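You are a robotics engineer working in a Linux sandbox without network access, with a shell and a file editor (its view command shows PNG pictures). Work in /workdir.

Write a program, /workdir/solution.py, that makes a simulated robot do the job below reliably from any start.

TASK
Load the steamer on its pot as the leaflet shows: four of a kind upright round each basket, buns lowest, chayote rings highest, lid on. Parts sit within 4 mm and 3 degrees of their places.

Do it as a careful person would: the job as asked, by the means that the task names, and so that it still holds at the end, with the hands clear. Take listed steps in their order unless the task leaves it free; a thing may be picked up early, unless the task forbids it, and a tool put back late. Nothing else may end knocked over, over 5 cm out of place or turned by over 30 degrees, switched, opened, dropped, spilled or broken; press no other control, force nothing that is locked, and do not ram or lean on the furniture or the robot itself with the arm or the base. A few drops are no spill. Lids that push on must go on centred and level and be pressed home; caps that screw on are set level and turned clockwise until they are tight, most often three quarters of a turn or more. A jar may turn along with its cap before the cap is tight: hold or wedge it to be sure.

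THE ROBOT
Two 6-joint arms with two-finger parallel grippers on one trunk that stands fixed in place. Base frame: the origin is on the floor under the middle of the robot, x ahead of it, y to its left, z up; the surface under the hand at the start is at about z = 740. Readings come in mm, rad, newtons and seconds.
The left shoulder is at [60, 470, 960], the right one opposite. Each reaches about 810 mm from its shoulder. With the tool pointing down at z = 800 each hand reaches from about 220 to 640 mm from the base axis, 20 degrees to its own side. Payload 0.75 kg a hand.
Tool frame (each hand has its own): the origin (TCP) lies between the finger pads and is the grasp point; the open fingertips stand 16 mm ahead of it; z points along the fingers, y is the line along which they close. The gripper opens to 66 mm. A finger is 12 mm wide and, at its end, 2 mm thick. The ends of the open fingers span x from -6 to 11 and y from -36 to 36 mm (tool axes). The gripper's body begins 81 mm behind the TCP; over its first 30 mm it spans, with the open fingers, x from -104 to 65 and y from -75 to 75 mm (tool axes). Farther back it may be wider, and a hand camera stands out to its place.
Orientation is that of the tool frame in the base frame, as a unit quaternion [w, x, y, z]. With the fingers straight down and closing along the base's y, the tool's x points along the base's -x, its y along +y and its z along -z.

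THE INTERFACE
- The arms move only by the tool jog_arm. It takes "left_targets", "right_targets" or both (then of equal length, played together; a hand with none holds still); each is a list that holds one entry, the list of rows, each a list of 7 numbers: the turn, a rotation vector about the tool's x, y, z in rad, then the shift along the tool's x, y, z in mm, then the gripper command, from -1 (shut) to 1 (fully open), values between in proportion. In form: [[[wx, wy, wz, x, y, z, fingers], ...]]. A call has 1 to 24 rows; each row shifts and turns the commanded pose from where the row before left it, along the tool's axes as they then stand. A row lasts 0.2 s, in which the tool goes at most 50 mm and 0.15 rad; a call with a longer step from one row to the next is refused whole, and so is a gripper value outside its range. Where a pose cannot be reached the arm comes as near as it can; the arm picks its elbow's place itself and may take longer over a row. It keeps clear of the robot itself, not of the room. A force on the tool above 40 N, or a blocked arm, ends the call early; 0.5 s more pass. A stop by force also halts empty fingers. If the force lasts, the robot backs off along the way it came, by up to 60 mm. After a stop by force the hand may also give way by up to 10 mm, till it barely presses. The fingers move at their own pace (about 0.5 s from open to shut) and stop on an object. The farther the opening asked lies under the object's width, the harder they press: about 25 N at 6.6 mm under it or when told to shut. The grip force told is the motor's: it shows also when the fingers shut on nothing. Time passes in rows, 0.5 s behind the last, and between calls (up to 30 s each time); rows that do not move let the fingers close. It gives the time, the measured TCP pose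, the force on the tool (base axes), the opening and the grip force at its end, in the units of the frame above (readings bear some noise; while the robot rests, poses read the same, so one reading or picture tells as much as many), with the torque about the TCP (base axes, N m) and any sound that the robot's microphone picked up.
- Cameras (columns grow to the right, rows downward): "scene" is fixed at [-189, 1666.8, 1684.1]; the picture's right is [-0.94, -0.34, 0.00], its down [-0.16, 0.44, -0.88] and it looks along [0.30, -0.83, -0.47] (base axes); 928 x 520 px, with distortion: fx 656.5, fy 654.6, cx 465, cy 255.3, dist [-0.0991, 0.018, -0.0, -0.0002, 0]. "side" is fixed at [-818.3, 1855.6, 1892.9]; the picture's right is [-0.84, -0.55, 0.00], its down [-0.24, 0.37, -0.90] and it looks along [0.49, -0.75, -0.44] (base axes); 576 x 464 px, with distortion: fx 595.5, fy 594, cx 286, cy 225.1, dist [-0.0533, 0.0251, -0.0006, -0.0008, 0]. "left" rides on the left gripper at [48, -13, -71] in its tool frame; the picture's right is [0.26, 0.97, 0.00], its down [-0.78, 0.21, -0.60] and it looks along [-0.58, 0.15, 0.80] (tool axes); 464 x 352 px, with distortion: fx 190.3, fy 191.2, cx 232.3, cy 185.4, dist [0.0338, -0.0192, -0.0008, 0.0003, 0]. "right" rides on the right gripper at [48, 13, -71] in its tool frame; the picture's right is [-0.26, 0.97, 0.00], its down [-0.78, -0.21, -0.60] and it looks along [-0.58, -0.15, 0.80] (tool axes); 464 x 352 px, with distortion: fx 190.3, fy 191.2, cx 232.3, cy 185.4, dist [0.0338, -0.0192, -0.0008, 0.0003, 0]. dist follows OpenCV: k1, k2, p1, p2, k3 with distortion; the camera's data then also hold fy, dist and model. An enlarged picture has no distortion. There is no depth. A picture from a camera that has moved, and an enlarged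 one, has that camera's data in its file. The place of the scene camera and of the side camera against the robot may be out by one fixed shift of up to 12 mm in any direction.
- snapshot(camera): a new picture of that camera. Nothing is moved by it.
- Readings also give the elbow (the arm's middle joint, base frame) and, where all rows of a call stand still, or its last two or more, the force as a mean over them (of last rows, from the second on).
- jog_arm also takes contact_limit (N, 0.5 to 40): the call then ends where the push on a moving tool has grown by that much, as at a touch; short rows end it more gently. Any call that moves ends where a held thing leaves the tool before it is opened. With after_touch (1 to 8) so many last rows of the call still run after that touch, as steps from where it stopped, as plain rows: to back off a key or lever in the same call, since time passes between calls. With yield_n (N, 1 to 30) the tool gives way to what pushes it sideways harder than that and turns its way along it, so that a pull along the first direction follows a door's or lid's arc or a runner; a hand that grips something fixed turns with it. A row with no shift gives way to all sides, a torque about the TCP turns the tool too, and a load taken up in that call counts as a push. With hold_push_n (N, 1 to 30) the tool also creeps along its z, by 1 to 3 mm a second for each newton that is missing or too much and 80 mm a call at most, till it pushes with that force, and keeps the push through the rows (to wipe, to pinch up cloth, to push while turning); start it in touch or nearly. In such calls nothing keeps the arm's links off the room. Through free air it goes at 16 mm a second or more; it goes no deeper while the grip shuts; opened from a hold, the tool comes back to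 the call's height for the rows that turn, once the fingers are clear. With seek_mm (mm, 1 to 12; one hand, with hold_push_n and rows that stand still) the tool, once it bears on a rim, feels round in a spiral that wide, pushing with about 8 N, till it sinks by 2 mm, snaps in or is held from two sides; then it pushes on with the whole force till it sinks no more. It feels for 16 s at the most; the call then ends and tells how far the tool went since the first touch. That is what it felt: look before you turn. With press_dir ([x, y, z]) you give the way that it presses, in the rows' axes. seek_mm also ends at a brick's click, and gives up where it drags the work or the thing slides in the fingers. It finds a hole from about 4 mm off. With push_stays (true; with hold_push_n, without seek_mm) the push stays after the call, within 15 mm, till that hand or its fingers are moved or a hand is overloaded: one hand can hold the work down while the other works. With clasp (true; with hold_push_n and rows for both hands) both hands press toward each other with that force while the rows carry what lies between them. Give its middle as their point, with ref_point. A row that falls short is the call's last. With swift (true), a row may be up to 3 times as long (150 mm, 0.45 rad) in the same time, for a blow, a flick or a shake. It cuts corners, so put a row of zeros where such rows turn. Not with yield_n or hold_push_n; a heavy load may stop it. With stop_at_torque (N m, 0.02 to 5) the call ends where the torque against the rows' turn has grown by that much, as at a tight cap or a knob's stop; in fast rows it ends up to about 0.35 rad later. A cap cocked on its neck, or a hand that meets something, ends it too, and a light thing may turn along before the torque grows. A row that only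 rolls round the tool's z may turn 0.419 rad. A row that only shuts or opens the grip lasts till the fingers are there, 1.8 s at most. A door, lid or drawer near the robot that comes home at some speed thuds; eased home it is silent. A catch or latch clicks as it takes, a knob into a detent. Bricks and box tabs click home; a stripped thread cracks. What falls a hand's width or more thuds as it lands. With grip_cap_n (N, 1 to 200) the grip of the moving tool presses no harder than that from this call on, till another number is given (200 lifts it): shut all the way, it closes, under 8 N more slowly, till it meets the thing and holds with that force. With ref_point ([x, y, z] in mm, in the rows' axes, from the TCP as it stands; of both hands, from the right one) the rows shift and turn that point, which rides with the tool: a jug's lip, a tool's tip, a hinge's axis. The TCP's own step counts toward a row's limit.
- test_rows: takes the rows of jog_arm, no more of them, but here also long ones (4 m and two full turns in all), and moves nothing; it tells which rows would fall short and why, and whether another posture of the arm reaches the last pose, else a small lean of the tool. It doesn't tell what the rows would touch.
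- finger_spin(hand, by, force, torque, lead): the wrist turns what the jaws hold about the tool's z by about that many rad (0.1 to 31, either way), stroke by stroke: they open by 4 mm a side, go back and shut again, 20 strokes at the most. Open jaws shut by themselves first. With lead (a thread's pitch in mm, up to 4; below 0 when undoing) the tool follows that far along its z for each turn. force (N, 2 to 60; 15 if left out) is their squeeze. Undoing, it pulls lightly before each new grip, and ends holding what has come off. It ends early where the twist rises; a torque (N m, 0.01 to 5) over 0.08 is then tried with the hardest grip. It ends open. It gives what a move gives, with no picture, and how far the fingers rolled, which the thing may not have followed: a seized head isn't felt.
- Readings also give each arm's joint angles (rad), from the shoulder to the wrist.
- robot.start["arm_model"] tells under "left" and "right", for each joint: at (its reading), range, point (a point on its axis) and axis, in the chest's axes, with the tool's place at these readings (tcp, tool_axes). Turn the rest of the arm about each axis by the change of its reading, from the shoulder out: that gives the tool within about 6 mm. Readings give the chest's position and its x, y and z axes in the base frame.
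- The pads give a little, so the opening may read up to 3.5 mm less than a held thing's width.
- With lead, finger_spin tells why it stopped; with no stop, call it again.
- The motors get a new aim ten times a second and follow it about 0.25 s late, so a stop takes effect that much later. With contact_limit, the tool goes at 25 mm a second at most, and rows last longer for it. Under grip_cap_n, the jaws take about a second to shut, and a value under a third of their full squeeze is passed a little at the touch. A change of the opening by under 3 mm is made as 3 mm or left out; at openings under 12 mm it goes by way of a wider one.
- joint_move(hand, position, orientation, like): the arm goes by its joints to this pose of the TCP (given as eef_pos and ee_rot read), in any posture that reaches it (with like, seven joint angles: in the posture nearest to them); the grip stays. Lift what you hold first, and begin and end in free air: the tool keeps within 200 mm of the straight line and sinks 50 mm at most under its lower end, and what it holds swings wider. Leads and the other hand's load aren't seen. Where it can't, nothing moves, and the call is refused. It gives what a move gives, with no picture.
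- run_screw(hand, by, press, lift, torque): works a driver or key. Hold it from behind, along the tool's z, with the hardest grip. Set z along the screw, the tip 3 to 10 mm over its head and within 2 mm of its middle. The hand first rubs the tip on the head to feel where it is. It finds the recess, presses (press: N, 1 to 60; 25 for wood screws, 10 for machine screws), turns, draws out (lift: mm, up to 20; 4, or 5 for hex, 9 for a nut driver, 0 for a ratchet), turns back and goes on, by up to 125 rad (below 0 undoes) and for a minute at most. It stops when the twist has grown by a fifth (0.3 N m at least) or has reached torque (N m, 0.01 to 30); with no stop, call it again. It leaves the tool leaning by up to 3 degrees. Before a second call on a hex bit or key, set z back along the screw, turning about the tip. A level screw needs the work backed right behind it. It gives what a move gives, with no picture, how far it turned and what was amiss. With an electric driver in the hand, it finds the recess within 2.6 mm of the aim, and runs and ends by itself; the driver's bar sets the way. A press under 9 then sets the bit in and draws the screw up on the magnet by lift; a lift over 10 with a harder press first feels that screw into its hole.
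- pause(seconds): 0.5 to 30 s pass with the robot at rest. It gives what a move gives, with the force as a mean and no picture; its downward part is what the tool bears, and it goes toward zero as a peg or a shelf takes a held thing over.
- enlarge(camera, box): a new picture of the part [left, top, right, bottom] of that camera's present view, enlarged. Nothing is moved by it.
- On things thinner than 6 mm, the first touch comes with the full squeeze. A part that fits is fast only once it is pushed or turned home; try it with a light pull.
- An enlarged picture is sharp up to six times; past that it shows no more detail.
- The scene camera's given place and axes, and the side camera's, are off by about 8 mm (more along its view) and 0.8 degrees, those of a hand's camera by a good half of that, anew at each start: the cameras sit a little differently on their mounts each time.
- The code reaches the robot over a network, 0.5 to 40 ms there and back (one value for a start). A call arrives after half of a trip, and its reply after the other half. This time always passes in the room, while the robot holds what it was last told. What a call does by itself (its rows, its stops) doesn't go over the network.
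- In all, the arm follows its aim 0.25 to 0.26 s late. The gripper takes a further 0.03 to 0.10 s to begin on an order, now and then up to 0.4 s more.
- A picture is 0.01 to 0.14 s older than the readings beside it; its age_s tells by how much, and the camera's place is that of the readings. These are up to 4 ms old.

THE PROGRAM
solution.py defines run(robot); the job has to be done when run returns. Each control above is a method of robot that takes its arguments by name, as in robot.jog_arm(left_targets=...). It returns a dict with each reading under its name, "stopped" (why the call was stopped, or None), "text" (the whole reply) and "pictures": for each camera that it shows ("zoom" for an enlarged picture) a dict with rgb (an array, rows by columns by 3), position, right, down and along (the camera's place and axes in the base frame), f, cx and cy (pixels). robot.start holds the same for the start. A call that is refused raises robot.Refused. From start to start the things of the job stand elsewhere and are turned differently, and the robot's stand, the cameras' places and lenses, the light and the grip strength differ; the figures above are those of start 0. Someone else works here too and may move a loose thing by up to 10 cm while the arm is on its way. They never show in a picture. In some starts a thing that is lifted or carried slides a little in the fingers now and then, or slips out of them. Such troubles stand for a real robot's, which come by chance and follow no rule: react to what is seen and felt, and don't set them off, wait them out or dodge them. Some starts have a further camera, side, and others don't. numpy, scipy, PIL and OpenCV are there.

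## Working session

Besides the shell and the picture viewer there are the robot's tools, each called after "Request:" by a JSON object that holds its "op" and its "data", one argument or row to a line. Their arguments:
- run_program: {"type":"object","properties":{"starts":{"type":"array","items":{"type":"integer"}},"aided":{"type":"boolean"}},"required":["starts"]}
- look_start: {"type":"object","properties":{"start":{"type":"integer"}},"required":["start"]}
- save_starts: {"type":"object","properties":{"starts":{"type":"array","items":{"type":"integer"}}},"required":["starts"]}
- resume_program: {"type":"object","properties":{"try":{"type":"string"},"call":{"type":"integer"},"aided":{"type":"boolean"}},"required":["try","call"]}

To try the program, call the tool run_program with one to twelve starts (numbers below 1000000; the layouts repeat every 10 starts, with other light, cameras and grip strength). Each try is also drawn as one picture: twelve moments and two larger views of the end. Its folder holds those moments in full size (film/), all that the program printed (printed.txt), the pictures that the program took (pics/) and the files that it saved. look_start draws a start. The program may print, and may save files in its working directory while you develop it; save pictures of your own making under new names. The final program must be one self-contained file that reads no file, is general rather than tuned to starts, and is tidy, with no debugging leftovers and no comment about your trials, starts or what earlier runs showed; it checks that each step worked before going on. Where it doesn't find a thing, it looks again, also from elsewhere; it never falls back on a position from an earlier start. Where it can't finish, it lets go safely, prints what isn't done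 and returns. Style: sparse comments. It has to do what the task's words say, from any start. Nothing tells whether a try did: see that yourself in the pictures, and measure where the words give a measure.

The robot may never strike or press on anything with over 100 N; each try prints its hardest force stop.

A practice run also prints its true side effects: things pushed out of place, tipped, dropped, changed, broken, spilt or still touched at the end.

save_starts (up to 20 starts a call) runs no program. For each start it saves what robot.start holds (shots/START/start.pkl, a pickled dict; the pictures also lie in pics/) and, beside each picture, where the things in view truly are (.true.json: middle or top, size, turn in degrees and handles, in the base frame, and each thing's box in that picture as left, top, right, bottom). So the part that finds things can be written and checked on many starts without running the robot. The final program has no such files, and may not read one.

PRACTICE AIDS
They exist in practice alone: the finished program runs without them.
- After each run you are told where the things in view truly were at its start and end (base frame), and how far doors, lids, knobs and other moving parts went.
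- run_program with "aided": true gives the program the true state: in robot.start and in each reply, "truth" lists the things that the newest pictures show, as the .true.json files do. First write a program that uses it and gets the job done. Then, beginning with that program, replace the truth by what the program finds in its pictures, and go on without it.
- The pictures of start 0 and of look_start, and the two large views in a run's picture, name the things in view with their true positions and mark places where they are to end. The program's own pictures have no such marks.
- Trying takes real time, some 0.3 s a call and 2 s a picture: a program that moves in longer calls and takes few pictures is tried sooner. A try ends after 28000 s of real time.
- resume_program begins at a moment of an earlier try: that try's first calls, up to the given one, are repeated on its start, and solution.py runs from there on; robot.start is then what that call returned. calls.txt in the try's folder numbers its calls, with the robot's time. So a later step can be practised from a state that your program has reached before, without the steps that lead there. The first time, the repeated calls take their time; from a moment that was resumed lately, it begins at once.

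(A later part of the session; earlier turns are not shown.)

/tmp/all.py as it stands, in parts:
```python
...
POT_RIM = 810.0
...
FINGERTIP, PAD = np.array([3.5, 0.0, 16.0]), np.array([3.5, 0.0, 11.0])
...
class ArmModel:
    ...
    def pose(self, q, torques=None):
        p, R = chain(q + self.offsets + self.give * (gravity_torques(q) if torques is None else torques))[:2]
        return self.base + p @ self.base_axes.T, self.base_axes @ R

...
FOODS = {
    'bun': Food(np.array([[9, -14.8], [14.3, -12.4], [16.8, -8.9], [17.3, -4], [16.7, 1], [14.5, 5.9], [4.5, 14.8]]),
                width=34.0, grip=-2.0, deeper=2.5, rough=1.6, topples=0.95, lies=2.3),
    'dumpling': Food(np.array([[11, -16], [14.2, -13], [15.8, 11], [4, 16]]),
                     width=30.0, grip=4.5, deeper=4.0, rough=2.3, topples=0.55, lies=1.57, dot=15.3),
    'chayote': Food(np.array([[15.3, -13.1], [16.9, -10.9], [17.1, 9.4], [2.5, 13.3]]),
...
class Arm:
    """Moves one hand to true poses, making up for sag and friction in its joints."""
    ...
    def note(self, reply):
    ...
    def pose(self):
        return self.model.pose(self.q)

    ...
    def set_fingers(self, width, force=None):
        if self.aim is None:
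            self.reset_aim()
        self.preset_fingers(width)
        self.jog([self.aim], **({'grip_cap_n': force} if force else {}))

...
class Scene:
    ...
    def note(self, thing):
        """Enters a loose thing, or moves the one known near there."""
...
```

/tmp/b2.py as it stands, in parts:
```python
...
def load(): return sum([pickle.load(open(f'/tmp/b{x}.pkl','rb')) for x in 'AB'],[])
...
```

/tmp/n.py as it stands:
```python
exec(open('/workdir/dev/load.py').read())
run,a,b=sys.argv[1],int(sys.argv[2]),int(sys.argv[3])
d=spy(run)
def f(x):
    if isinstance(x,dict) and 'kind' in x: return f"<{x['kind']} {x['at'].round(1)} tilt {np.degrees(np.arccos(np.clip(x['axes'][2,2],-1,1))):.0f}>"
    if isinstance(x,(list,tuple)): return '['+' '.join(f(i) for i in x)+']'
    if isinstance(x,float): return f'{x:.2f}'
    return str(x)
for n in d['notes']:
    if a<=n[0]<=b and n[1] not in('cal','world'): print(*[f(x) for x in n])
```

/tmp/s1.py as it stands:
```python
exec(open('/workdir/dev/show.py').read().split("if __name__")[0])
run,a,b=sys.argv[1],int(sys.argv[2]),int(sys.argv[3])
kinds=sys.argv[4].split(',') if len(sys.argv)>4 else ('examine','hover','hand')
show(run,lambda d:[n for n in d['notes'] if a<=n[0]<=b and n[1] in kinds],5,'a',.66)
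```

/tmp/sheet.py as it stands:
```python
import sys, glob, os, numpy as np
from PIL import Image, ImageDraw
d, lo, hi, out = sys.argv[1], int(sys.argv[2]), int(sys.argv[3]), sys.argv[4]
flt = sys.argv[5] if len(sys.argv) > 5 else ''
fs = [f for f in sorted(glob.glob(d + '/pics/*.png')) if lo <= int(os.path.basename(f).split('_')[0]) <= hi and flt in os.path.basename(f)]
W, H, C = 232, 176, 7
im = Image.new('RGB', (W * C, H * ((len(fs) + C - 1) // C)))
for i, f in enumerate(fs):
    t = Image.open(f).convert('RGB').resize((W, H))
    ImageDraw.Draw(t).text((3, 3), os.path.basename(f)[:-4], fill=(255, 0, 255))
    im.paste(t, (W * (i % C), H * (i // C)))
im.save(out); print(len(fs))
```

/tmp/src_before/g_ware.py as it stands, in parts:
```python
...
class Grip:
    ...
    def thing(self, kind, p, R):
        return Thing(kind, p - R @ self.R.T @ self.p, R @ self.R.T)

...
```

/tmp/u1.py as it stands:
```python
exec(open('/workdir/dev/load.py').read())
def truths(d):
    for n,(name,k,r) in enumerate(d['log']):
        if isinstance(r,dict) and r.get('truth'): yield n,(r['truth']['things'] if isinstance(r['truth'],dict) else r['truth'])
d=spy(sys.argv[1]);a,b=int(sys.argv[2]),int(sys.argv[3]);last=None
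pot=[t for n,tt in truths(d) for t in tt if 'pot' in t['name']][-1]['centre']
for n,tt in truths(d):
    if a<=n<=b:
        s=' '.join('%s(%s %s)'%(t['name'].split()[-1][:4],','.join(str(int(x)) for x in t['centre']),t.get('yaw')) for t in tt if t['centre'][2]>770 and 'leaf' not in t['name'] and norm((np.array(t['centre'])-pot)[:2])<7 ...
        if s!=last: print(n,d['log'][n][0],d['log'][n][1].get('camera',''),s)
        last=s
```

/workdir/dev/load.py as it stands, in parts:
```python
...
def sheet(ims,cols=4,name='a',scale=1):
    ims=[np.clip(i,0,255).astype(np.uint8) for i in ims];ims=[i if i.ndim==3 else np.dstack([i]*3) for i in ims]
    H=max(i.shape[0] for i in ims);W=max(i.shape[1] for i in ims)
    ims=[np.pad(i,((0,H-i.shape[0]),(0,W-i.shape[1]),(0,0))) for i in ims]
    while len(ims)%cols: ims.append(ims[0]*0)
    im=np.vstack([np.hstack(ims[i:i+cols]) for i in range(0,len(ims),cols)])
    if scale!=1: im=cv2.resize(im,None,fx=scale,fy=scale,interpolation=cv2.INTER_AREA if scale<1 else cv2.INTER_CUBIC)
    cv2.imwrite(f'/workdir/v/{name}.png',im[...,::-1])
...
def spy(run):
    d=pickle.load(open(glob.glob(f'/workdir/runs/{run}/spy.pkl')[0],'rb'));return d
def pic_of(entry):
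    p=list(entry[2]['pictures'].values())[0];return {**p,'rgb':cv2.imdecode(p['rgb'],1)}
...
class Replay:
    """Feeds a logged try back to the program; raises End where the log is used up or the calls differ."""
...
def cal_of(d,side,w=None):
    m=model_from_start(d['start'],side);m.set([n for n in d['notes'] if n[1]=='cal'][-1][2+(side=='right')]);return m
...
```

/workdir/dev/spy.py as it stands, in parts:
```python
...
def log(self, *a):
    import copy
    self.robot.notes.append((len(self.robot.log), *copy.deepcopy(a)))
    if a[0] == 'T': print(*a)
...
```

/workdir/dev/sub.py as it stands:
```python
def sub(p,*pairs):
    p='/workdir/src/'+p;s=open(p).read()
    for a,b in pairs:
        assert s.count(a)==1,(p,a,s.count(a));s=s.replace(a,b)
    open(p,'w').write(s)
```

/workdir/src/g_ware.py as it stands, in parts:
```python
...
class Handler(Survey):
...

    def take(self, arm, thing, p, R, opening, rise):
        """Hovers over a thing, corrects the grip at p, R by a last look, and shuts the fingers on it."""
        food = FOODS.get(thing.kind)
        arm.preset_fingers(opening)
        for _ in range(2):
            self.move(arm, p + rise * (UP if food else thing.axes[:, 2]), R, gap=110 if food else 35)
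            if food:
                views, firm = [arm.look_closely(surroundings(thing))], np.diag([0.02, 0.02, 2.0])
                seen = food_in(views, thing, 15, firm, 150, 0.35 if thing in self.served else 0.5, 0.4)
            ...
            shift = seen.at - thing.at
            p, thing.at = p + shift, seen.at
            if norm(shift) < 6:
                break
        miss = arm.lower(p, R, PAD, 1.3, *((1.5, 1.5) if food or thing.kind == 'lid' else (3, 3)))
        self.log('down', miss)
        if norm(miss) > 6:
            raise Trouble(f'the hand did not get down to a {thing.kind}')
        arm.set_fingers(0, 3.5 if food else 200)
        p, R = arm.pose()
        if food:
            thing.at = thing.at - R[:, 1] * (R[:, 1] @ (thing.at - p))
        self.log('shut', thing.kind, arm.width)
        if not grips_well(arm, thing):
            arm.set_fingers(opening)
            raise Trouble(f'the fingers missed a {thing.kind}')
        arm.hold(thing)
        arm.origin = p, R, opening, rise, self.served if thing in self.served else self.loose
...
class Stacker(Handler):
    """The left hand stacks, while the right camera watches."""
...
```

```bash
cd /workdir && cat > /tmp/u3.py <<'EOF'
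exec(open('/workdir/dev/load.py').read())
d=spy(sys.argv[1]);m=cal_of(d,'left');r=Replay(sys.argv[1]);a=Arm(r,'left');a.model=m
for n in range(int(sys.argv[2]),int(sys.argv[3])):
    name,k,rep=d['log'][n]
    if name=='jog_arm' and 'left_targets' in k:
        a.note(rep);p,R=a.pose()
        print(n,len(k['left_targets'][0]),'pad',(p+R@PAD).round(1),'tip',(p+R@FINGERTIP).round(1),'y',R[:,1].round(3),'F',np.round(rep['left_ft_force'],1),'w',rep['left_gripper_width'],rep['left_gripper_force'],rep.get('sound'),k.get('grip_cap_n'))
EOF
python3 /tmp/u3.py 030_start186 655 726; grep -n "KNOB_HEIGHT\|^PAD\|FINGERTIP =\|^DIP\|^HEIGHT\|^PITCH" src/*.py | head; python3 /tmp/n.py 030_start193 800 845 | cut -c1-170
```

```text
655 23 pad [564.  420.5 835.1] tip [565.4 417.  831.9] y [ 0.92  0.39 -0.01] F [ 1.4 -0.4  2.2] w 37.6 0.0 None None
657 7 pad [562.  420.1 794.8] tip [563.4 416.6 791.6] y [ 0.92  0.39 -0.01] F [-0.8  0.1  2.2] w 37.6 0.0 None None
658 2 pad [562.8 419.7 791.4] tip [564.4 416.2 788.3] y [ 0.9   0.43 -0.02] F [1.5 0.4 0.5] w 37.6 0.1 None None
659 2 pad [563.3 420.4 790.1] tip [565.  416.9 786.9] y [ 0.9   0.44 -0.02] F [ 1.8  0.4 -0.1] w 37.6 0.1 None None
660 2 pad [562.1 419.6 789.2] tip [563.8 416.1 786. ] y [ 0.89  0.45 -0.03] F [1.7 0.  0.5] w 37.6 0.0 None None
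661 1 pad [562.5 419.3 789.3] tip [564.2 415.8 786.1] y [ 0.89  0.46 -0.04] F [2.3 0.2 1.1] w 20.5 23.7 None 200
662 8 pad [562.2 419.8 872.2] tip [563.9 416.3 869. ] y [ 0.89  0.46 -0.03] F [-0.2  0.3 -4.2] w 20.5 24.7 None None
663 22 pad [ 404.5   61.4 1032.7] tip [ 405.8   57.6 1029.7] y [ 0.93  0.36 -0.03] F [ 4.5 -3.3  0.2] w 20.5 24.2 None None
665 12 pad [ 492.7  -40.  1032.2] tip [ 494.1  -43.7 1029.2] y [ 0.93  0.36 -0.03] F [-4.9  6.1 -1.5] w 20.4 24.0 None None
667 6 pad [ 502.5  -50.4 1007.5] tip [ 503.9  -54.1 1004.5] y [ 0.93  0.36 -0.03] F [-5.5  5.8 -1.4] w 20.4 24.2 None None
669 2 pad [ 502.5  -51.6 1008.7] tip [ 503.9  -55.4 1005.8] y [ 0.93  0.36 -0.02] F [ 0.8 -1.2  0.2] w 20.4 24.0 None None
670 2 pad [ 500.8  -51.7 1005.2] tip [ 502.2  -55.5 1002.2] y [ 0.93  0.35 -0.03] F [ 2.4 -1.7  0.4] w 20.4 24.1 None None
672 2 pad [500.6 -51.1 999.8] tip [502.  -54.9 996.9] y [ 0.93  0.36 -0.03] F [ 2.4 -2.3  0.5] w 20.4 24.0 None None
673 2 pad [500.2 -51.1 997.9] tip [501.5 -54.9 994.9] y [ 0.93  0.36 -0.03] F [ 1.4 -1.9  1. ] w 20.4 23.9 None None
674 2 pad [500.2 -50.7 995.1] tip [501.5 -54.5 992.2] y [ 0.93  0.36 -0.03] F [ 1.8 -2.1  1.2] w 20.4 24.1 None None
675 2 pad [500.3 -50.8 995.2] tip [501.7 -54.6 992.3] y [ 0.93  0.36 -0.03] F [ 1.9 -1.7  0.5] w 20.4 24.0 None None
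676 2 pad [500.9 -50.9 993.7] tip [502.3 -54.7 990.8] y [ 0.93  0.36 -0.02] F [ 1.2 -1.8  0.8] w 20.4 23.9 None None
678 5 pad [ 499.6  -51.6 1004.1] tip [ 500.9  -55.4 1001.1] y [ 0.94  0.35 -0.03] F [-4.2  3.8 -1.7] w 20.4 24.0 None None
680 2 pad [ 502.   -52.6 1008.5] tip [ 503.4  -56.4 1005.6] y [ 0.93  0.36 -0.04] F [ 0.1  0.1 -1.3] w 20.4 23.6 None None
681 2 pad [ 502.1  -52.8 1008.6] tip [ 503.5  -56.6 1005.7] y [ 0.93  0.36 -0.03] F [ 2.9 -2.7  0.8] w 20.4 23.9 None None
682 2 pad [ 501.6  -52.3 1003. ] tip [ 502.9  -56.1 1000. ] y [ 0.93  0.36 -0.03] F [ 2.4 -2.8  0.5] w 20.4 23.3 None None
684 2 pad [500.2 -52.1 999.3] tip [501.6 -55.9 996.3] y [ 0.94  0.35 -0.03] F [ 1.5 -2.6  1.8] w 20.4 24.2 None None
685 2 pad [500.5 -52.2 995.5] tip [501.8 -56.  992.6] y [ 0.94  0.35 -0.02] F [ 2.6 -2.6  0.6] w 20.4 24.4 None None
686 2 pad [500.5 -52.2 994.7] tip [501.9 -56.1 991.8] y [ 0.94  0.35 -0.02] F [ 3.  -2.3  0.9] w 20.4 24.1 None None
687 2 pad [500.5 -52.4 994.3] tip [501.9 -56.2 991.4] y [ 0.94  0.35 -0.02] F [ 2.  -1.6  1. ] w 20.4 24.3 None None
689 1 pad [501.2 -52.  993.9] tip [502.6 -55.8 991. ] y [ 0.94  0.35 -0.02] F [ 2.8 -2.3  0.7] w 38.4 0.0 None None
690 7 pad [ 501.   -51.6 1038.5] tip [ 502.4  -55.5 1035.7] y [ 0.94  0.35 -0.01] F [-1.1  0.2 -2.9] w 38.4 0.2 None None
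694 14 pad [ 464.   -51.3 1041.6] tip [ 465.5  -54.2 1037.8] y [ 0.48 -0.59  0.65] F [ 1.9 -2.3 -1.5] w 66.0 0.1 None None
695 14 pad [ 445.2  -32.4 1068.4] tip [ 447.6  -34.1 1064.4] y [-0.57 -0.82  0.  ] F [ 2.2 -2.1  0.1] w 66.0 0.0 None None
697 18 pad [ 488.2  252.  1057.6] tip [ 489.7  251.8 1052.8] y [ 0.91 -0.28  0.3 ] F [ 5.  -3.9  1.8] w 66.0 0.0 None None
698 18 pad [ 356.3  449.4 1019.8] tip [ 356.3  449.4 1014.8] y [0.01 1.   0.  ] F [ 4.6 -0.6  1.7] w 66.0 0.0 None None
700 17 pad [ 500.2  -54.6 1031.2] tip [ 501.6  -58.2 1028. ] y [0.93 0.37 0.  ] F [-5.9  5.3 -1.3] w 38.0 0.1 None None
702 7 pad [500.3 -55.  994.9] tip [501.7 -58.6 991.7] y [0.93 0.36 0.  ] F [ 0.9 -1.4  2. ] w 38.0 0.0 None None
703 2 pad [500.2 -55.  989.9] tip [501.6 -58.6 986.8] y [0.93 0.37 0.  ] F [ 2.7 -1.9  1.9] w 38.0 0.1 None None
704 2 pad [500.6 -54.6 989.2] tip [502.  -58.2 986. ] y [0.93 0.37 0.  ] F [ 1.9 -1.7  1.2] w 38.0 0.0 None None
705 2 pad [500.3 -54.6 988.3] tip [501.7 -58.2 985.1] y [ 0.93  0.37 -0.  ] F [ 2.2 -2.3  2.1] w 38.0 0.1 None None
706 1 pad [501.  -54.4 987.3] tip [502.4 -58.  984.2] y [ 0.93  0.38 -0.  ] F [ 2.6 -1.2  1.4] w 20.5 23.9 None 200
707 5 pad [ 499.7  -55.1 1020.3] tip [ 501.2  -58.7 1017.1] y [ 0.93  0.37 -0.  ] F [-0.3 -0.5 -3.3] w 20.5 23.9 None None
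708 11 pad [ 406.    61.2 1031.6] tip [ 407.2   57.4 1028.6] y [ 0.95  0.3  -0.  ] F [ 5.  -3.8 -0.3] w 20.5 23.6 None None
710 13 pad [ 493.4  -40.  1030.8] tip [ 494.6  -43.8 1027.8] y [ 0.95  0.3  -0.  ] F [-3.3  3.2 -1.2] w 20.5 24.1 None None
712 8 pad [ 502.9  -50.9 1002.5] tip [504.6 -54.6 999.6] y [ 0.9   0.43 -0.03] F [0.4 1.6 0. ] w 20.5 23.9 None None
714 2 pad [ 503.6  -51.3 1002.3] tip [505.3 -55.  999.4] y [ 0.9   0.43 -0.03] F [ 0.4 -0.4  0.4] w 20.5 23.9 None None
715 2 pad [503.1 -50.7 998.9] tip [504.7 -54.4 996. ] y [ 0.9   0.43 -0.03] F [ 1.3 -2.   1.4] w 20.5 23.7 None None
717 2 pad [502.8 -51.9 997.4] tip [504.5 -55.6 994.5] y [ 0.91  0.42 -0.03] F [ 0.8 -1.1  2.1] w 20.5 23.9 None None
718 2 pad [502.2 -51.4 993.6] tip [503.8 -55.1 990.7] y [ 0.91  0.42 -0.03] F [ 2.3 -2.4  2.1] w 20.5 24.3 None None
719 2 pad [503.1 -50.3 990.2] tip [504.8 -54.  987.3] y [ 0.9   0.43 -0.03] F [ 1.  -1.5  1. ] w 20.5 24.2 None None
720 2 pad [502.  -51.2 988.2] tip [503.6 -54.9 985.3] y [ 0.91  0.42 -0.03] F [ 2.1 -1.7  0.9] w 20.5 24.3 None None
722 1 pad [502.9 -50.8 988.2] tip [504.6 -54.5 985.3] y [ 0.9   0.43 -0.02] F [ 2.2 -1.9  1.8] w 37.4 0.0 None None
723 7 pad [ 502.1  -51.3 1032.2] tip [ 503.7  -55.1 1029.4] y [ 0.91  0.42 -0.02] F [-0.7  0.1 -2.9] w 37.4 0.0 None None
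src/a_geo.py:20:HEIGHT = {'pot': POT_RIM - TABLE, 'basket': 56.0, 'lid': 30.0}
src/a_geo.py:21:PITCH = {'basket': 48.0, 'lid': 22.0}
src/a_geo.py:22:BASKET_DEPTH, KNOB_HEIGHT = 44.0, 18.0
src/a_geo.py:25:DIP = np.radians(2.5)
src/g_ware.py:36:    return Grip((KNOB_HEIGHT - 4) * UP - R @ (PAD - [0, 0, 3]), R)
802 watch <lid [558.  111.3 992.4] tilt 3> <lid [558.  111.1 992.5] tilt 2> <basket [557.  112.  957.1] tilt 0>
802 over [ 0.52 -0.3  13.51] [ 0.17 -0.51 -0.2 ]
806 watch <lid [557.3 110.4 983.5] tilt 2> <lid [557.4 110.5 983.5] tilt 2> <basket [557.  112.  957.1] tilt 0>
806 in [-0.09 -1.    4.47] [ 0.01 -0.6  -0.36] 2.26
809 watch <lid [557.4 110.5 983.5] tilt 2> <lid [557.4 110.7 978.5] tilt 0> <basket [557.  112.  957.1] tilt 0>
809 done lid [ 0.29 -1.93 -0.56] 0.10 -0.53
809 T 809 the lid does not sit right
813 plan lid 5.17 5.21 2.02 {'p': array([-2.13, -1.23, 22.38]), 'R': array([[-0.66, -0.5 ,  0.56],
       [-0.38,  0.87,  0.32],
       [-0.64,  0.  , -0.77]])}
817 hover left <lid [556.  109.4 974.8] tilt 1> <lid [556.1 109.8 975.1] tilt 0>
819 down [ 0.53  0.74 -0.63]
820 shut lid 20.60
825 watch <lid [ 543.2  122.5 1024.2] tilt 3> <lid [ 543.8  123.1 1027.4] tilt 1> <basket [557.  111.6 957.1] tilt 0>
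827 watch <lid [559.4 111.2 997.6] tilt 3> <lid [560.1 111.7 997.2] tilt 2> <basket [557.  111.6 957.1] tilt 0>
835 watch <lid [558.7 111.3 991.3] tilt 3> <lid [558.4 110.8 991.7] tilt 3> <basket [557.  111.6 957.1] tilt 0>
835 over [ 0.48 -0.33 12.66] [-0.04  0.34  0.12]
839 watch <lid [558.  111.8 981.9] tilt 3> <lid [558.  111.8 981.9] tilt 3> <basket [557.  111.6 957.1] tilt 0>
839 in [0.12 0.77 2.85] [0.14 0.21 0.01] 2.73
842 watch <lid [558.  111.8 981.9] tilt 3> <lid [557.8 112.6 978.1] tilt 0> <basket [557.  111.6 957.1] tilt 0>
842 done lid [ 0.64  0.32 -0.94] 0.17 -0.18
```

```bash
cd /workdir && cat > /tmp/u4.py <<'EOF'
exec(open('/workdir/dev/load.py').read())
d=spy('030_start186')
sheet([pic_of(d['log'][n])['rgb'] for n in (688,691,696,701,709,724)],3,'a')
EOF
python3 /tmp/u4.py
```

```text
(no output)
```

View /workdir/v/a.png

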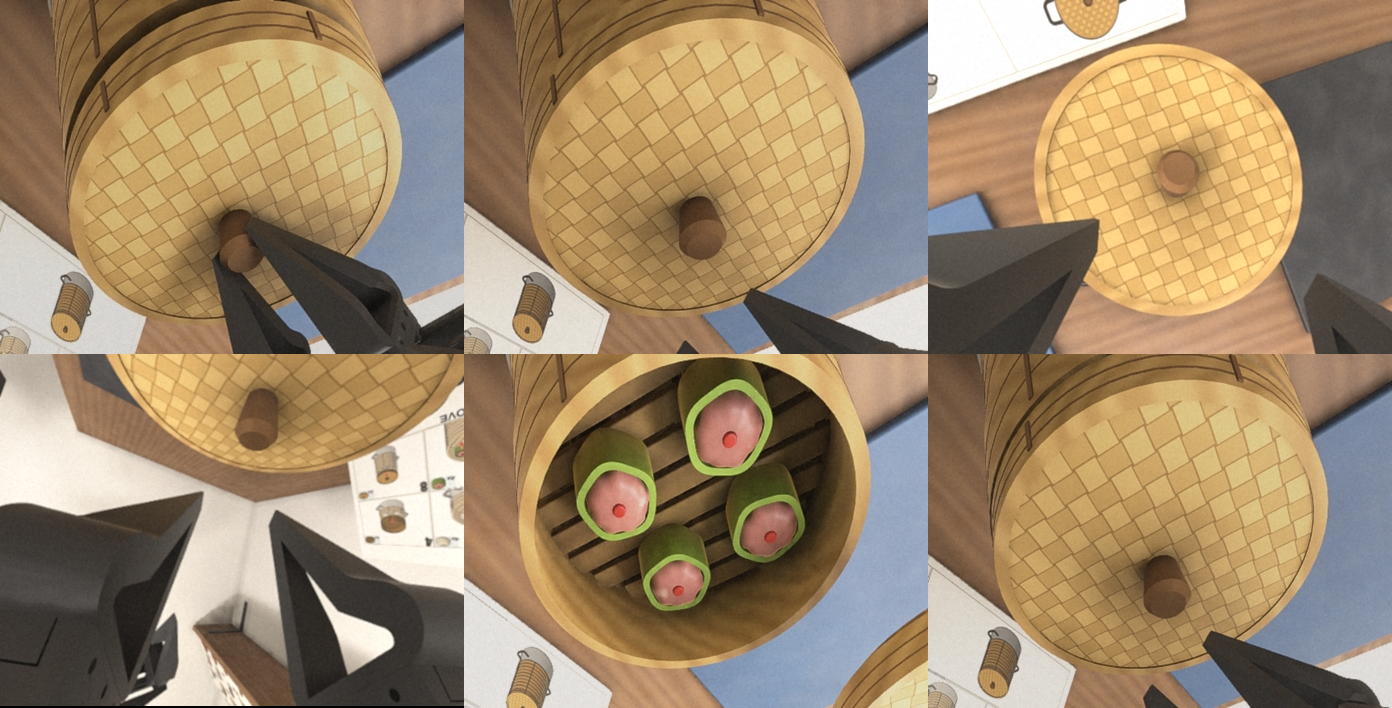

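```bash
cd /workdir && cat > /tmp/e2.py <<'EOF'
exec(open('dev/sub.py').read())
sub('g_ware.py',
('''        arm.set_fingers(0, 3.5 if food else 200)
''','''        self.grasp(arm, thing)
'''),
('''    def take(self, arm, thing, p, R, opening, rise):''','''    def grasp(self, arm, thing):
        """Food is held softly; what lies on the stack is met softly, so as not to jolt the food under it."""
        if thing.kind in FOODS or thing.at[2] > POT_RIM + 30:
            arm.set_fingers(0, 3.5)
        if thing.kind not in FOODS:
            arm.set_fingers(0, 200)

    def take(self, arm, thing, p, R, opening, rise):'''))
EOF
python3 /tmp/e2.py
cat > dev/retry.py <<'EOF'


_grasp, _stack_up = Handler.grasp, Stacker.stack_up
MODE = {'n': 0, 'hard': False}
def grasp(self, arm, thing):
    if thing.kind not in FOODS and thing.at[2] > POT_RIM + 30:
        self.log('regrip', thing.kind, 'hard' if MODE['hard'] else 'soft')
        if MODE['hard']:
            return arm.set_fingers(0, 200)
    _grasp(self, arm, thing)
Handler.grasp = grasp
def stack_up(self, kind):
    served = self.served[:]
    _stack_up(self, kind)
    if len(self.stack) > 2:
        for i in range(4 if kind == 'lid' else 2):
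            MODE['hard'] = i % 2 == 1
            self.loose.append(self.stack.pop())
            _stack_up(self, kind)
        MODE['hard'] = False
Stacker.stack_up = stack_up
EOF
sh dev/build.sh spy retry
```

```text
2566 solution.py
```

Request:
{"op": "run_program", "data": {
  "starts": [186,196,178,187,199,194],
  "aided": true
}}

```text
start 186: the program ran to its end; ended at 1556 s after 919 calls; force stops 0; side effects: none; picture: runs/031_start186/film.png
truly, at the start (base frame, mm): small steamer pot middle [542.0, -19.0, 775.0], turned -90.0 degrees; small bamboo basket middle [387.0, 203.0, 778.0], turned -88.0 degrees; white bun middle [650.0, -438.0, 765.0], turned 86.0 degrees; white bun middle [370.0, -254.0, 765.0], turned 1.0 degrees; white bun middle [488.0, -381.0, 765.0], turned -137.0 degrees; white bun middle [543.0, -474.0, 765.0], turned 61.0 degrees; small bamboo basket middle [553.0, 208.0, 778.0], turned -63.0 degrees; yellow pork dumpling middle [332.0, -142.0, 755.0], turned 6.0 degrees; yellow pork dumpling middle [551.0, -390.0, 766.0], turned -19.0 degrees; yellow pork dumpling middle [434.0, -219.0, 766.0], turned 30.0 degrees; yellow pork dumpling middle [615.0, -529.0, 755.0], turned -5.0 degrees; small bamboo basket middle [352.0, 378.0, 778.0], turned 88.0 degrees; stuffed chayote ring middle [627.0, -356.0, 763.0], turned 58.0 degrees; stuffed chayote ring middle [337.0, -469.0, 763.0], turned 26.0 degrees; stuffed chayote ring middle [520.0, -181.0, 763.0], turned 75.0 degrees; stuffed chayote ring middle [629.0, -214.0, 763.0], turned -159.0 degrees
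truly, at the end (base frame, mm): small steamer pot middle [508.0, -36.0, 775.0], turned -95.0 degrees; small bamboo basket middle [507.0, -36.0, 830.0], turned 88.0 degrees; white bun middle [478.0, -14.0, 829.0], turned -173.0 degrees; white bun middle [532.0, -12.0, 829.0], turned 43.0 degrees; white bun middle [480.0, -74.0, 829.0], turned -91.0 degrees; white bun middle [535.0, -70.0, 829.0], turned 38.0 degrees; small bamboo basket middle [505.0, -36.0, 878.0], turned -90.0 degrees; yellow pork dumpling middle [480.0, -78.0, 878.0], turned 136.0 degrees; yellow pork dumpling middle [538.0, -66.0, 878.0], turned 117.0 degrees; yellow pork dumpling middle [535.0, -12.0, 878.0], turned -117.0 degrees; yellow pork dumpling middle [480.0, -13.0, 878.0], turned 153.0 degrees; small bamboo basket middle [505.0, -36.0, 926.0], turned -93.0 degrees; stuffed chayote ring middle [481.0, -8.0, 923.0], turned -129.0 degrees; stuffed chayote ring middle [478.0, -60.0, 923.0], turned -35.0 degrees; stuffed chayote ring middle [532.0, -10.0, 923.0], turned -101.0 degrees; woven steamer lid middle [505.0, -34.0, 970.0], turned 87.0 degrees
T 153 a bun is not where it was
T 159 a bun has been moved
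The steamer is loaded.

start 196: the program ran to its end; ended at 1646 s after 993 calls; force stops 0; side effects: none; picture: runs/031_start196/film.png
truly, at the start (base frame, mm): small steamer pot middle [542.0, -19.0, 775.0], turned -90.0 degrees; small bamboo basket middle [387.0, 203.0, 778.0], turned -88.0 degrees; white bun middle [650.0, -438.0, 765.0], turned 86.0 degrees; white bun middle [370.0, -254.0, 765.0], turned 1.0 degrees; white bun middle [488.0, -381.0, 765.0], turned -137.0 degrees; white bun middle [543.0, -474.0, 765.0], turned 61.0 degrees; small bamboo basket middle [553.0, 208.0, 778.0], turned -63.0 degrees; yellow pork dumpling middle [332.0, -142.0, 755.0], turned 6.0 degrees; yellow pork dumpling middle [551.0, -390.0, 766.0], turned -19.0 degrees; yellow pork dumpling middle [434.0, -219.0, 766.0], turned 30.0 degrees; yellow pork dumpling middle [615.0, -529.0, 755.0], turned -5.0 degrees; small bamboo basket middle [352.0, 378.0, 778.0], turned 88.0 degrees; stuffed chayote ring middle [627.0, -356.0, 763.0], turned 58.0 degrees; stuffed chayote ring middle [337.0, -469.0, 763.0], turned 26.0 degrees; stuffed chayote ring middle [520.0, -181.0, 763.0], turned 75.0 degrees; stuffed chayote ring middle [629.0, -214.0, 763.0], turned -159.0 degrees
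truly, at the end (base frame, mm): small steamer pot middle [483.0, -53.0, 775.0], turned -109.0 degrees; small bamboo basket middle [482.0, -58.0, 840.0], turned 112.0 degrees; white bun middle [490.0, -46.0, 827.0], turned -18.0 degrees; white bun middle [486.0, -19.0, 805.0], turned -130.0 degrees; white bun middle [516.0, -35.0, 809.0], turned 104.0 degrees; white bun middle [454.0, -22.0, 816.0], turned 7.0 degrees; small bamboo basket middle [492.0, -26.0, 875.0], turned -56.0 degrees; yellow pork dumpling middle [495.0, 14.0, 840.0], turned -75.0 degrees; yellow pork dumpling middle [466.0, 13.0, 849.0], turned -52.0 degrees; yellow pork dumpling middle [523.0, 3.0, 841.0], turned 114.0 degrees; yellow pork dumpling middle [501.0, -9.0, 858.0], turned 46.0 degrees; small bamboo basket middle [502.0, 5.0, 917.0], turned -112.0 degrees; stuffed chayote ring middle [627.0, -356.0, 763.0], turned 58.0 degrees; stuffed chayote ring middle [337.0, -469.0, 763.0], turned 26.0 degrees; stuffed chayote ring middle [520.0, -181.0, 763.0], turned 75.0 degrees; stuffed chayote ring middle [629.0, -214.0, 763.0], turned -159.0 degrees
T 593 the left arm cannot follow its path
T 727 the basket did not go into the rim below
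T 767 the basket does not sit right
T 826 the left arm cannot follow its path
T 854 the steamer is not where it was
T 883 the steamer is not where it was
T 913 the steamer is not where it was
T 932 a basket is not where it was
T 991 no basket was found
Stopped because no basket was found. Not done: put on the basket for the chayotes; set four chayotes round it; put on the lid.

start 178: the program ran to its end; ended at 1856 s after 1090 calls; force stops 0; side effects: none; picture: runs/031_start178/film.png
truly, at the start (base frame, mm): small steamer pot middle [474.0, 22.0, 775.0], turned -3.0 degrees; small bamboo basket middle [397.0, 238.0, 778.0], turned -96.0 degrees; white bun middle [494.0, -510.0, 755.0], turned 111.0 degrees; white bun middle [405.0, -328.0, 765.0], turned 174.0 degrees; white bun middle [339.0, -359.0, 765.0], turned -155.0 degrees; white bun middle [482.0, -395.0, 765.0], turned -47.0 degrees; small bamboo basket middle [562.0, 219.0, 778.0], turned -71.0 degrees; yellow pork dumpling middle [627.0, -246.0, 766.0], turned -131.0 degrees; yellow pork dumpling middle [562.0, -346.0, 766.0], turned -10.0 degrees; yellow pork dumpling middle [546.0, -529.0, 755.0], turned 176.0 degrees; yellow pork dumpling middle [305.0, -226.0, 756.0], turned -75.0 degrees; small bamboo basket middle [415.0, 403.0, 778.0], turned -46.0 degrees; stuffed chayote ring middle [614.0, -178.0, 763.0], turned -172.0 degrees; stuffed chayote ring middle [518.0, -232.0, 763.0], turned -179.0 degrees; stuffed chayote ring middle [308.0, -419.0, 759.0], turned -160.0 degrees; stuffed chayote ring middle [323.0, -503.0, 759.0], turned -162.0 degrees
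truly, at the end (base frame, mm): small steamer pot middle [474.0, 22.0, 775.0], turned -3.0 degrees; small bamboo basket middle [472.0, 22.0, 830.0], turned 176.0 degrees; white bun middle [448.0, 50.0, 829.0], turned 61.0 degrees; white bun middle [496.0, -6.0, 829.0], turned 152.0 degrees; white bun middle [501.0, 46.0, 829.0], turned -50.0 degrees; white bun middle [444.0, -2.0, 829.0], turned -106.0 degrees; small bamboo basket middle [472.0, 23.0, 878.0], turned 177.0 degrees; yellow pork dumpling middle [501.0, 48.0, 878.0], turned -28.0 degrees; yellow pork dumpling middle [444.0, -2.0, 878.0], turned 96.0 degrees; yellow pork dumpling middle [447.0, 51.0, 878.0], turned 100.0 degrees; yellow pork dumpling middle [495.0, -5.0, 878.0], turned -43.0 degrees; small bamboo basket middle [472.0, 22.0, 926.0], turned -4.0 degrees; stuffed chayote ring middle [496.0, -5.0, 923.0], turned 160.0 degrees; stuffed chayote ring middle [446.0, 50.0, 923.0], turned 44.0 degrees; stuffed chayote ring middle [500.0, 48.0, 923.0], turned 17.0 degrees; stuffed chayote ring middle [444.0, -2.0, 923.0], turned -149.0 degrees
T 253 a bun is not where it was
T 420 a dumpling is not where it was
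The steamer is loaded.

start 187: the program ran to its end; ended at 1907 s after 1143 calls; force stops 0; side effects: none; picture: runs/031_start187/film.png
truly, at the start (base frame, mm): small steamer pot middle [389.0, 103.0, 775.0], turned -6.0 degrees; small bamboo basket middle [351.0, 358.0, 778.0], turned -94.0 degrees; white bun middle [313.0, -24.0, 765.0], turned -179.0 degrees; white bun middle [586.0, -45.0, 765.0], turned -167.0 degrees; white bun middle [375.0, -389.0, 753.0], turned -63.0 degrees; white bun middle [254.0, -181.0, 755.0], turned -139.0 degrees; small bamboo basket middle [516.0, 345.0, 778.0], turned -69.0 degrees; yellow pork dumpling middle [367.0, -173.0, 766.0], turned 28.0 degrees; yellow pork dumpling middle [420.0, -81.0, 766.0], turned 126.0 degrees; yellow pork dumpling middle [633.0, -153.0, 755.0], turned 85.0 degrees; yellow pork dumpling middle [432.0, -326.0, 766.0], turned -92.0 degrees; small bamboo basket middle [363.0, 523.0, 778.0], turned -44.0 degrees; stuffed chayote ring middle [299.0, -108.0, 763.0], turned 33.0 degrees; stuffed chayote ring middle [234.0, -344.0, 757.0], turned -94.0 degrees; stuffed chayote ring middle [462.0, -216.0, 763.0], turned -20.0 degrees; stuffed chayote ring middle [571.0, -328.0, 763.0], turned -31.0 degrees
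truly, at the end (base frame, mm): small steamer pot middle [389.0, 103.0, 775.0], turned -6.0 degrees; small bamboo basket middle [388.0, 103.0, 830.0], turned -5.0 degrees; white bun middle [413.0, 75.0, 829.0], turned 127.0 degrees; white bun middle [418.0, 125.0, 829.0], turned -121.0 degrees; white bun middle [361.0, 78.0, 829.0], turned -133.0 degrees; white bun middle [365.0, 129.0, 829.0], turned 15.0 degrees; small bamboo basket middle [389.0, 102.0, 878.0], turned 175.0 degrees; yellow pork dumpling middle [417.0, 126.0, 878.0], turned 33.0 degrees; yellow pork dumpling middle [412.0, 73.0, 878.0], turned 112.0 degrees; yellow pork dumpling middle [361.0, 79.0, 878.0], turned -42.0 degrees; yellow pork dumpling middle [365.0, 131.0, 878.0], turned 53.0 degrees; small bamboo basket middle [388.0, 102.0, 926.0], turned -6.0 degrees; stuffed chayote ring middle [417.0, 126.0, 923.0], turned 139.0 degrees; stuffed chayote ring middle [366.0, 131.0, 923.0], turned -129.0 degrees; stuffed chayote ring middle [412.0, 74.0, 923.0], turned -18.0 degrees; stuffed chayote ring middle [360.0, 79.0, 923.0], turned -125.0 degrees
T 476 a dumpling is not where it was
T 645 the steamer is not where it was
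T 674 the steamer is not where it was
T 796 a chayote is not where it was
The steamer is loaded.

start 199: the program ran to its end; ended at 1622 s after 994 calls; force stops 0; side effects: none; picture: runs/031_start199/film.png
truly, at the start (base frame, mm): small steamer pot middle [481.0, -34.0, 775.0], turned 9.0 degrees; small bamboo basket middle [381.0, 214.0, 778.0], turned -93.0 degrees; white bun middle [292.0, -443.0, 759.0], turned 94.0 degrees; white bun middle [505.0, -493.0, 765.0], turned 9.0 degrees; white bun middle [402.0, -239.0, 765.0], turned 96.0 degrees; white bun middle [402.0, -483.0, 765.0], turned 174.0 degrees; small bamboo basket middle [547.0, 206.0, 778.0], turned -68.0 degrees; yellow pork dumpling middle [638.0, -251.0, 766.0], turned -70.0 degrees; yellow pork dumpling middle [668.0, -442.0, 755.0], turned -88.0 degrees; yellow pork dumpling middle [341.0, -503.0, 756.0], turned 160.0 degrees; yellow pork dumpling middle [489.0, -411.0, 766.0], turned -168.0 degrees; small bamboo basket middle [356.0, 455.0, 775.0], turned 3.0 degrees; stuffed chayote ring middle [652.0, -312.0, 759.0], turned 108.0 degrees; stuffed chayote ring middle [553.0, -261.0, 763.0], turned -93.0 degrees; stuffed chayote ring middle [419.0, -342.0, 763.0], turned -103.0 degrees; stuffed chayote ring middle [589.0, -495.0, 763.0], turned -177.0 degrees
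truly, at the end (base frame, mm): small steamer pot middle [473.0, -36.0, 775.0], turned 3.0 degrees; small bamboo basket middle [471.0, -35.0, 878.0], turned -178.0 degrees; white bun middle [443.0, -59.0, 829.0], turned -114.0 degrees; white bun middle [444.0, -8.0, 829.0], turned -73.0 degrees; white bun middle [498.0, -8.0, 829.0], turned -58.0 degrees; small bamboo basket middle [471.0, -35.0, 926.0], turned 9.0 degrees; yellow pork dumpling middle [497.0, -59.0, 878.0], turned -57.0 degrees; yellow pork dumpling middle [446.0, -63.0, 878.0], turned -55.0 degrees; yellow pork dumpling middle [493.0, -9.0, 878.0], turned -135.0 degrees; small bamboo basket middle [473.0, -36.0, 830.0], turned 178.0 degrees; stuffed chayote ring middle [442.0, -13.0, 923.0], turned -117.0 degrees; stuffed chayote ring middle [451.0, -64.0, 923.0], turned -39.0 degrees; stuffed chayote ring middle [493.0, -4.0, 923.0], turned 143.0 degrees; stuffed chayote ring middle [501.0, -56.0, 923.0], turned -73.0 degrees; woven steamer lid middle [471.0, -35.0, 970.0], turned -81.0 degrees; black board middle [476.0, -335.0, 745.0], turned -95.0 degrees
T 320 the basket does not sit right
T 493 the hand did not get down to a dumpling
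The steamer is loaded.

start 194: the program ran to its end; ended at 1613 s after 963 calls; force stops 0; side effects: none; picture: runs/031_start194/film.png
truly, at the start (base frame, mm): small steamer pot middle [481.0, 135.0, 775.0], turned 76.0 degrees; small bamboo basket middle [350.0, 384.0, 778.0], turned -92.0 degrees; white bun middle [292.0, -116.0, 765.0], turned 166.0 degrees; white bun middle [281.0, -45.0, 765.0], turned -158.0 degrees; white bun middle [323.0, -175.0, 765.0], turned 37.0 degrees; white bun middle [630.0, -95.0, 753.0], turned 115.0 degrees; small bamboo basket middle [516.0, 379.0, 778.0], turned -67.0 degrees; yellow pork dumpling middle [447.0, -21.0, 766.0], turned 92.0 degrees; yellow pork dumpling middle [284.0, -251.0, 766.0], turned 152.0 degrees; yellow pork dumpling middle [497.0, -374.0, 755.0], turned -174.0 degrees; yellow pork dumpling middle [523.0, -165.0, 766.0], turned 77.0 degrees; small bamboo basket middle [355.0, 550.0, 778.0], turned -42.0 degrees; stuffed chayote ring middle [420.0, -105.0, 763.0], turned 104.0 degrees; stuffed chayote ring middle [355.0, -291.0, 763.0], turned -93.0 degrees; stuffed chayote ring middle [610.0, -216.0, 753.0], turned 74.0 degrees; stuffed chayote ring middle [425.0, -176.0, 763.0], turned 172.0 degrees
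truly, at the end (base frame, mm): small steamer pot middle [481.0, 135.0, 775.0], turned 76.0 degrees; small bamboo basket middle [479.0, 135.0, 830.0], turned 76.0 degrees; white bun middle [499.0, 104.0, 829.0], turned -178.0 degrees; white bun middle [512.0, 154.0, 829.0], turned 31.0 degrees; white bun middle [460.0, 168.0, 829.0], turned 69.0 degrees; white bun middle [448.0, 117.0, 829.0], turned -52.0 degrees; small bamboo basket middle [479.0, 137.0, 878.0], turned 76.0 degrees; yellow pork dumpling middle [510.0, 156.0, 878.0], turned 118.0 degrees; yellow pork dumpling middle [499.0, 106.0, 878.0], turned -44.0 degrees; yellow pork dumpling middle [447.0, 117.0, 878.0], turned -119.0 degrees; yellow pork dumpling middle [460.0, 168.0, 878.0], turned -38.0 degrees; small bamboo basket middle [477.0, 139.0, 926.0], turned -104.0 degrees; stuffed chayote ring middle [496.0, 108.0, 923.0], turned 104.0 degrees; stuffed chayote ring middle [459.0, 171.0, 923.0], turned -99.0 degrees; stuffed chayote ring middle [447.0, 120.0, 923.0], turned -44.0 degrees; stuffed chayote ring middle [510.0, 160.0, 923.0], turned 77.0 degrees
T 161 a bun is not where it was
T 503 a chayote was taken for something else
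The steamer is loaded.
```

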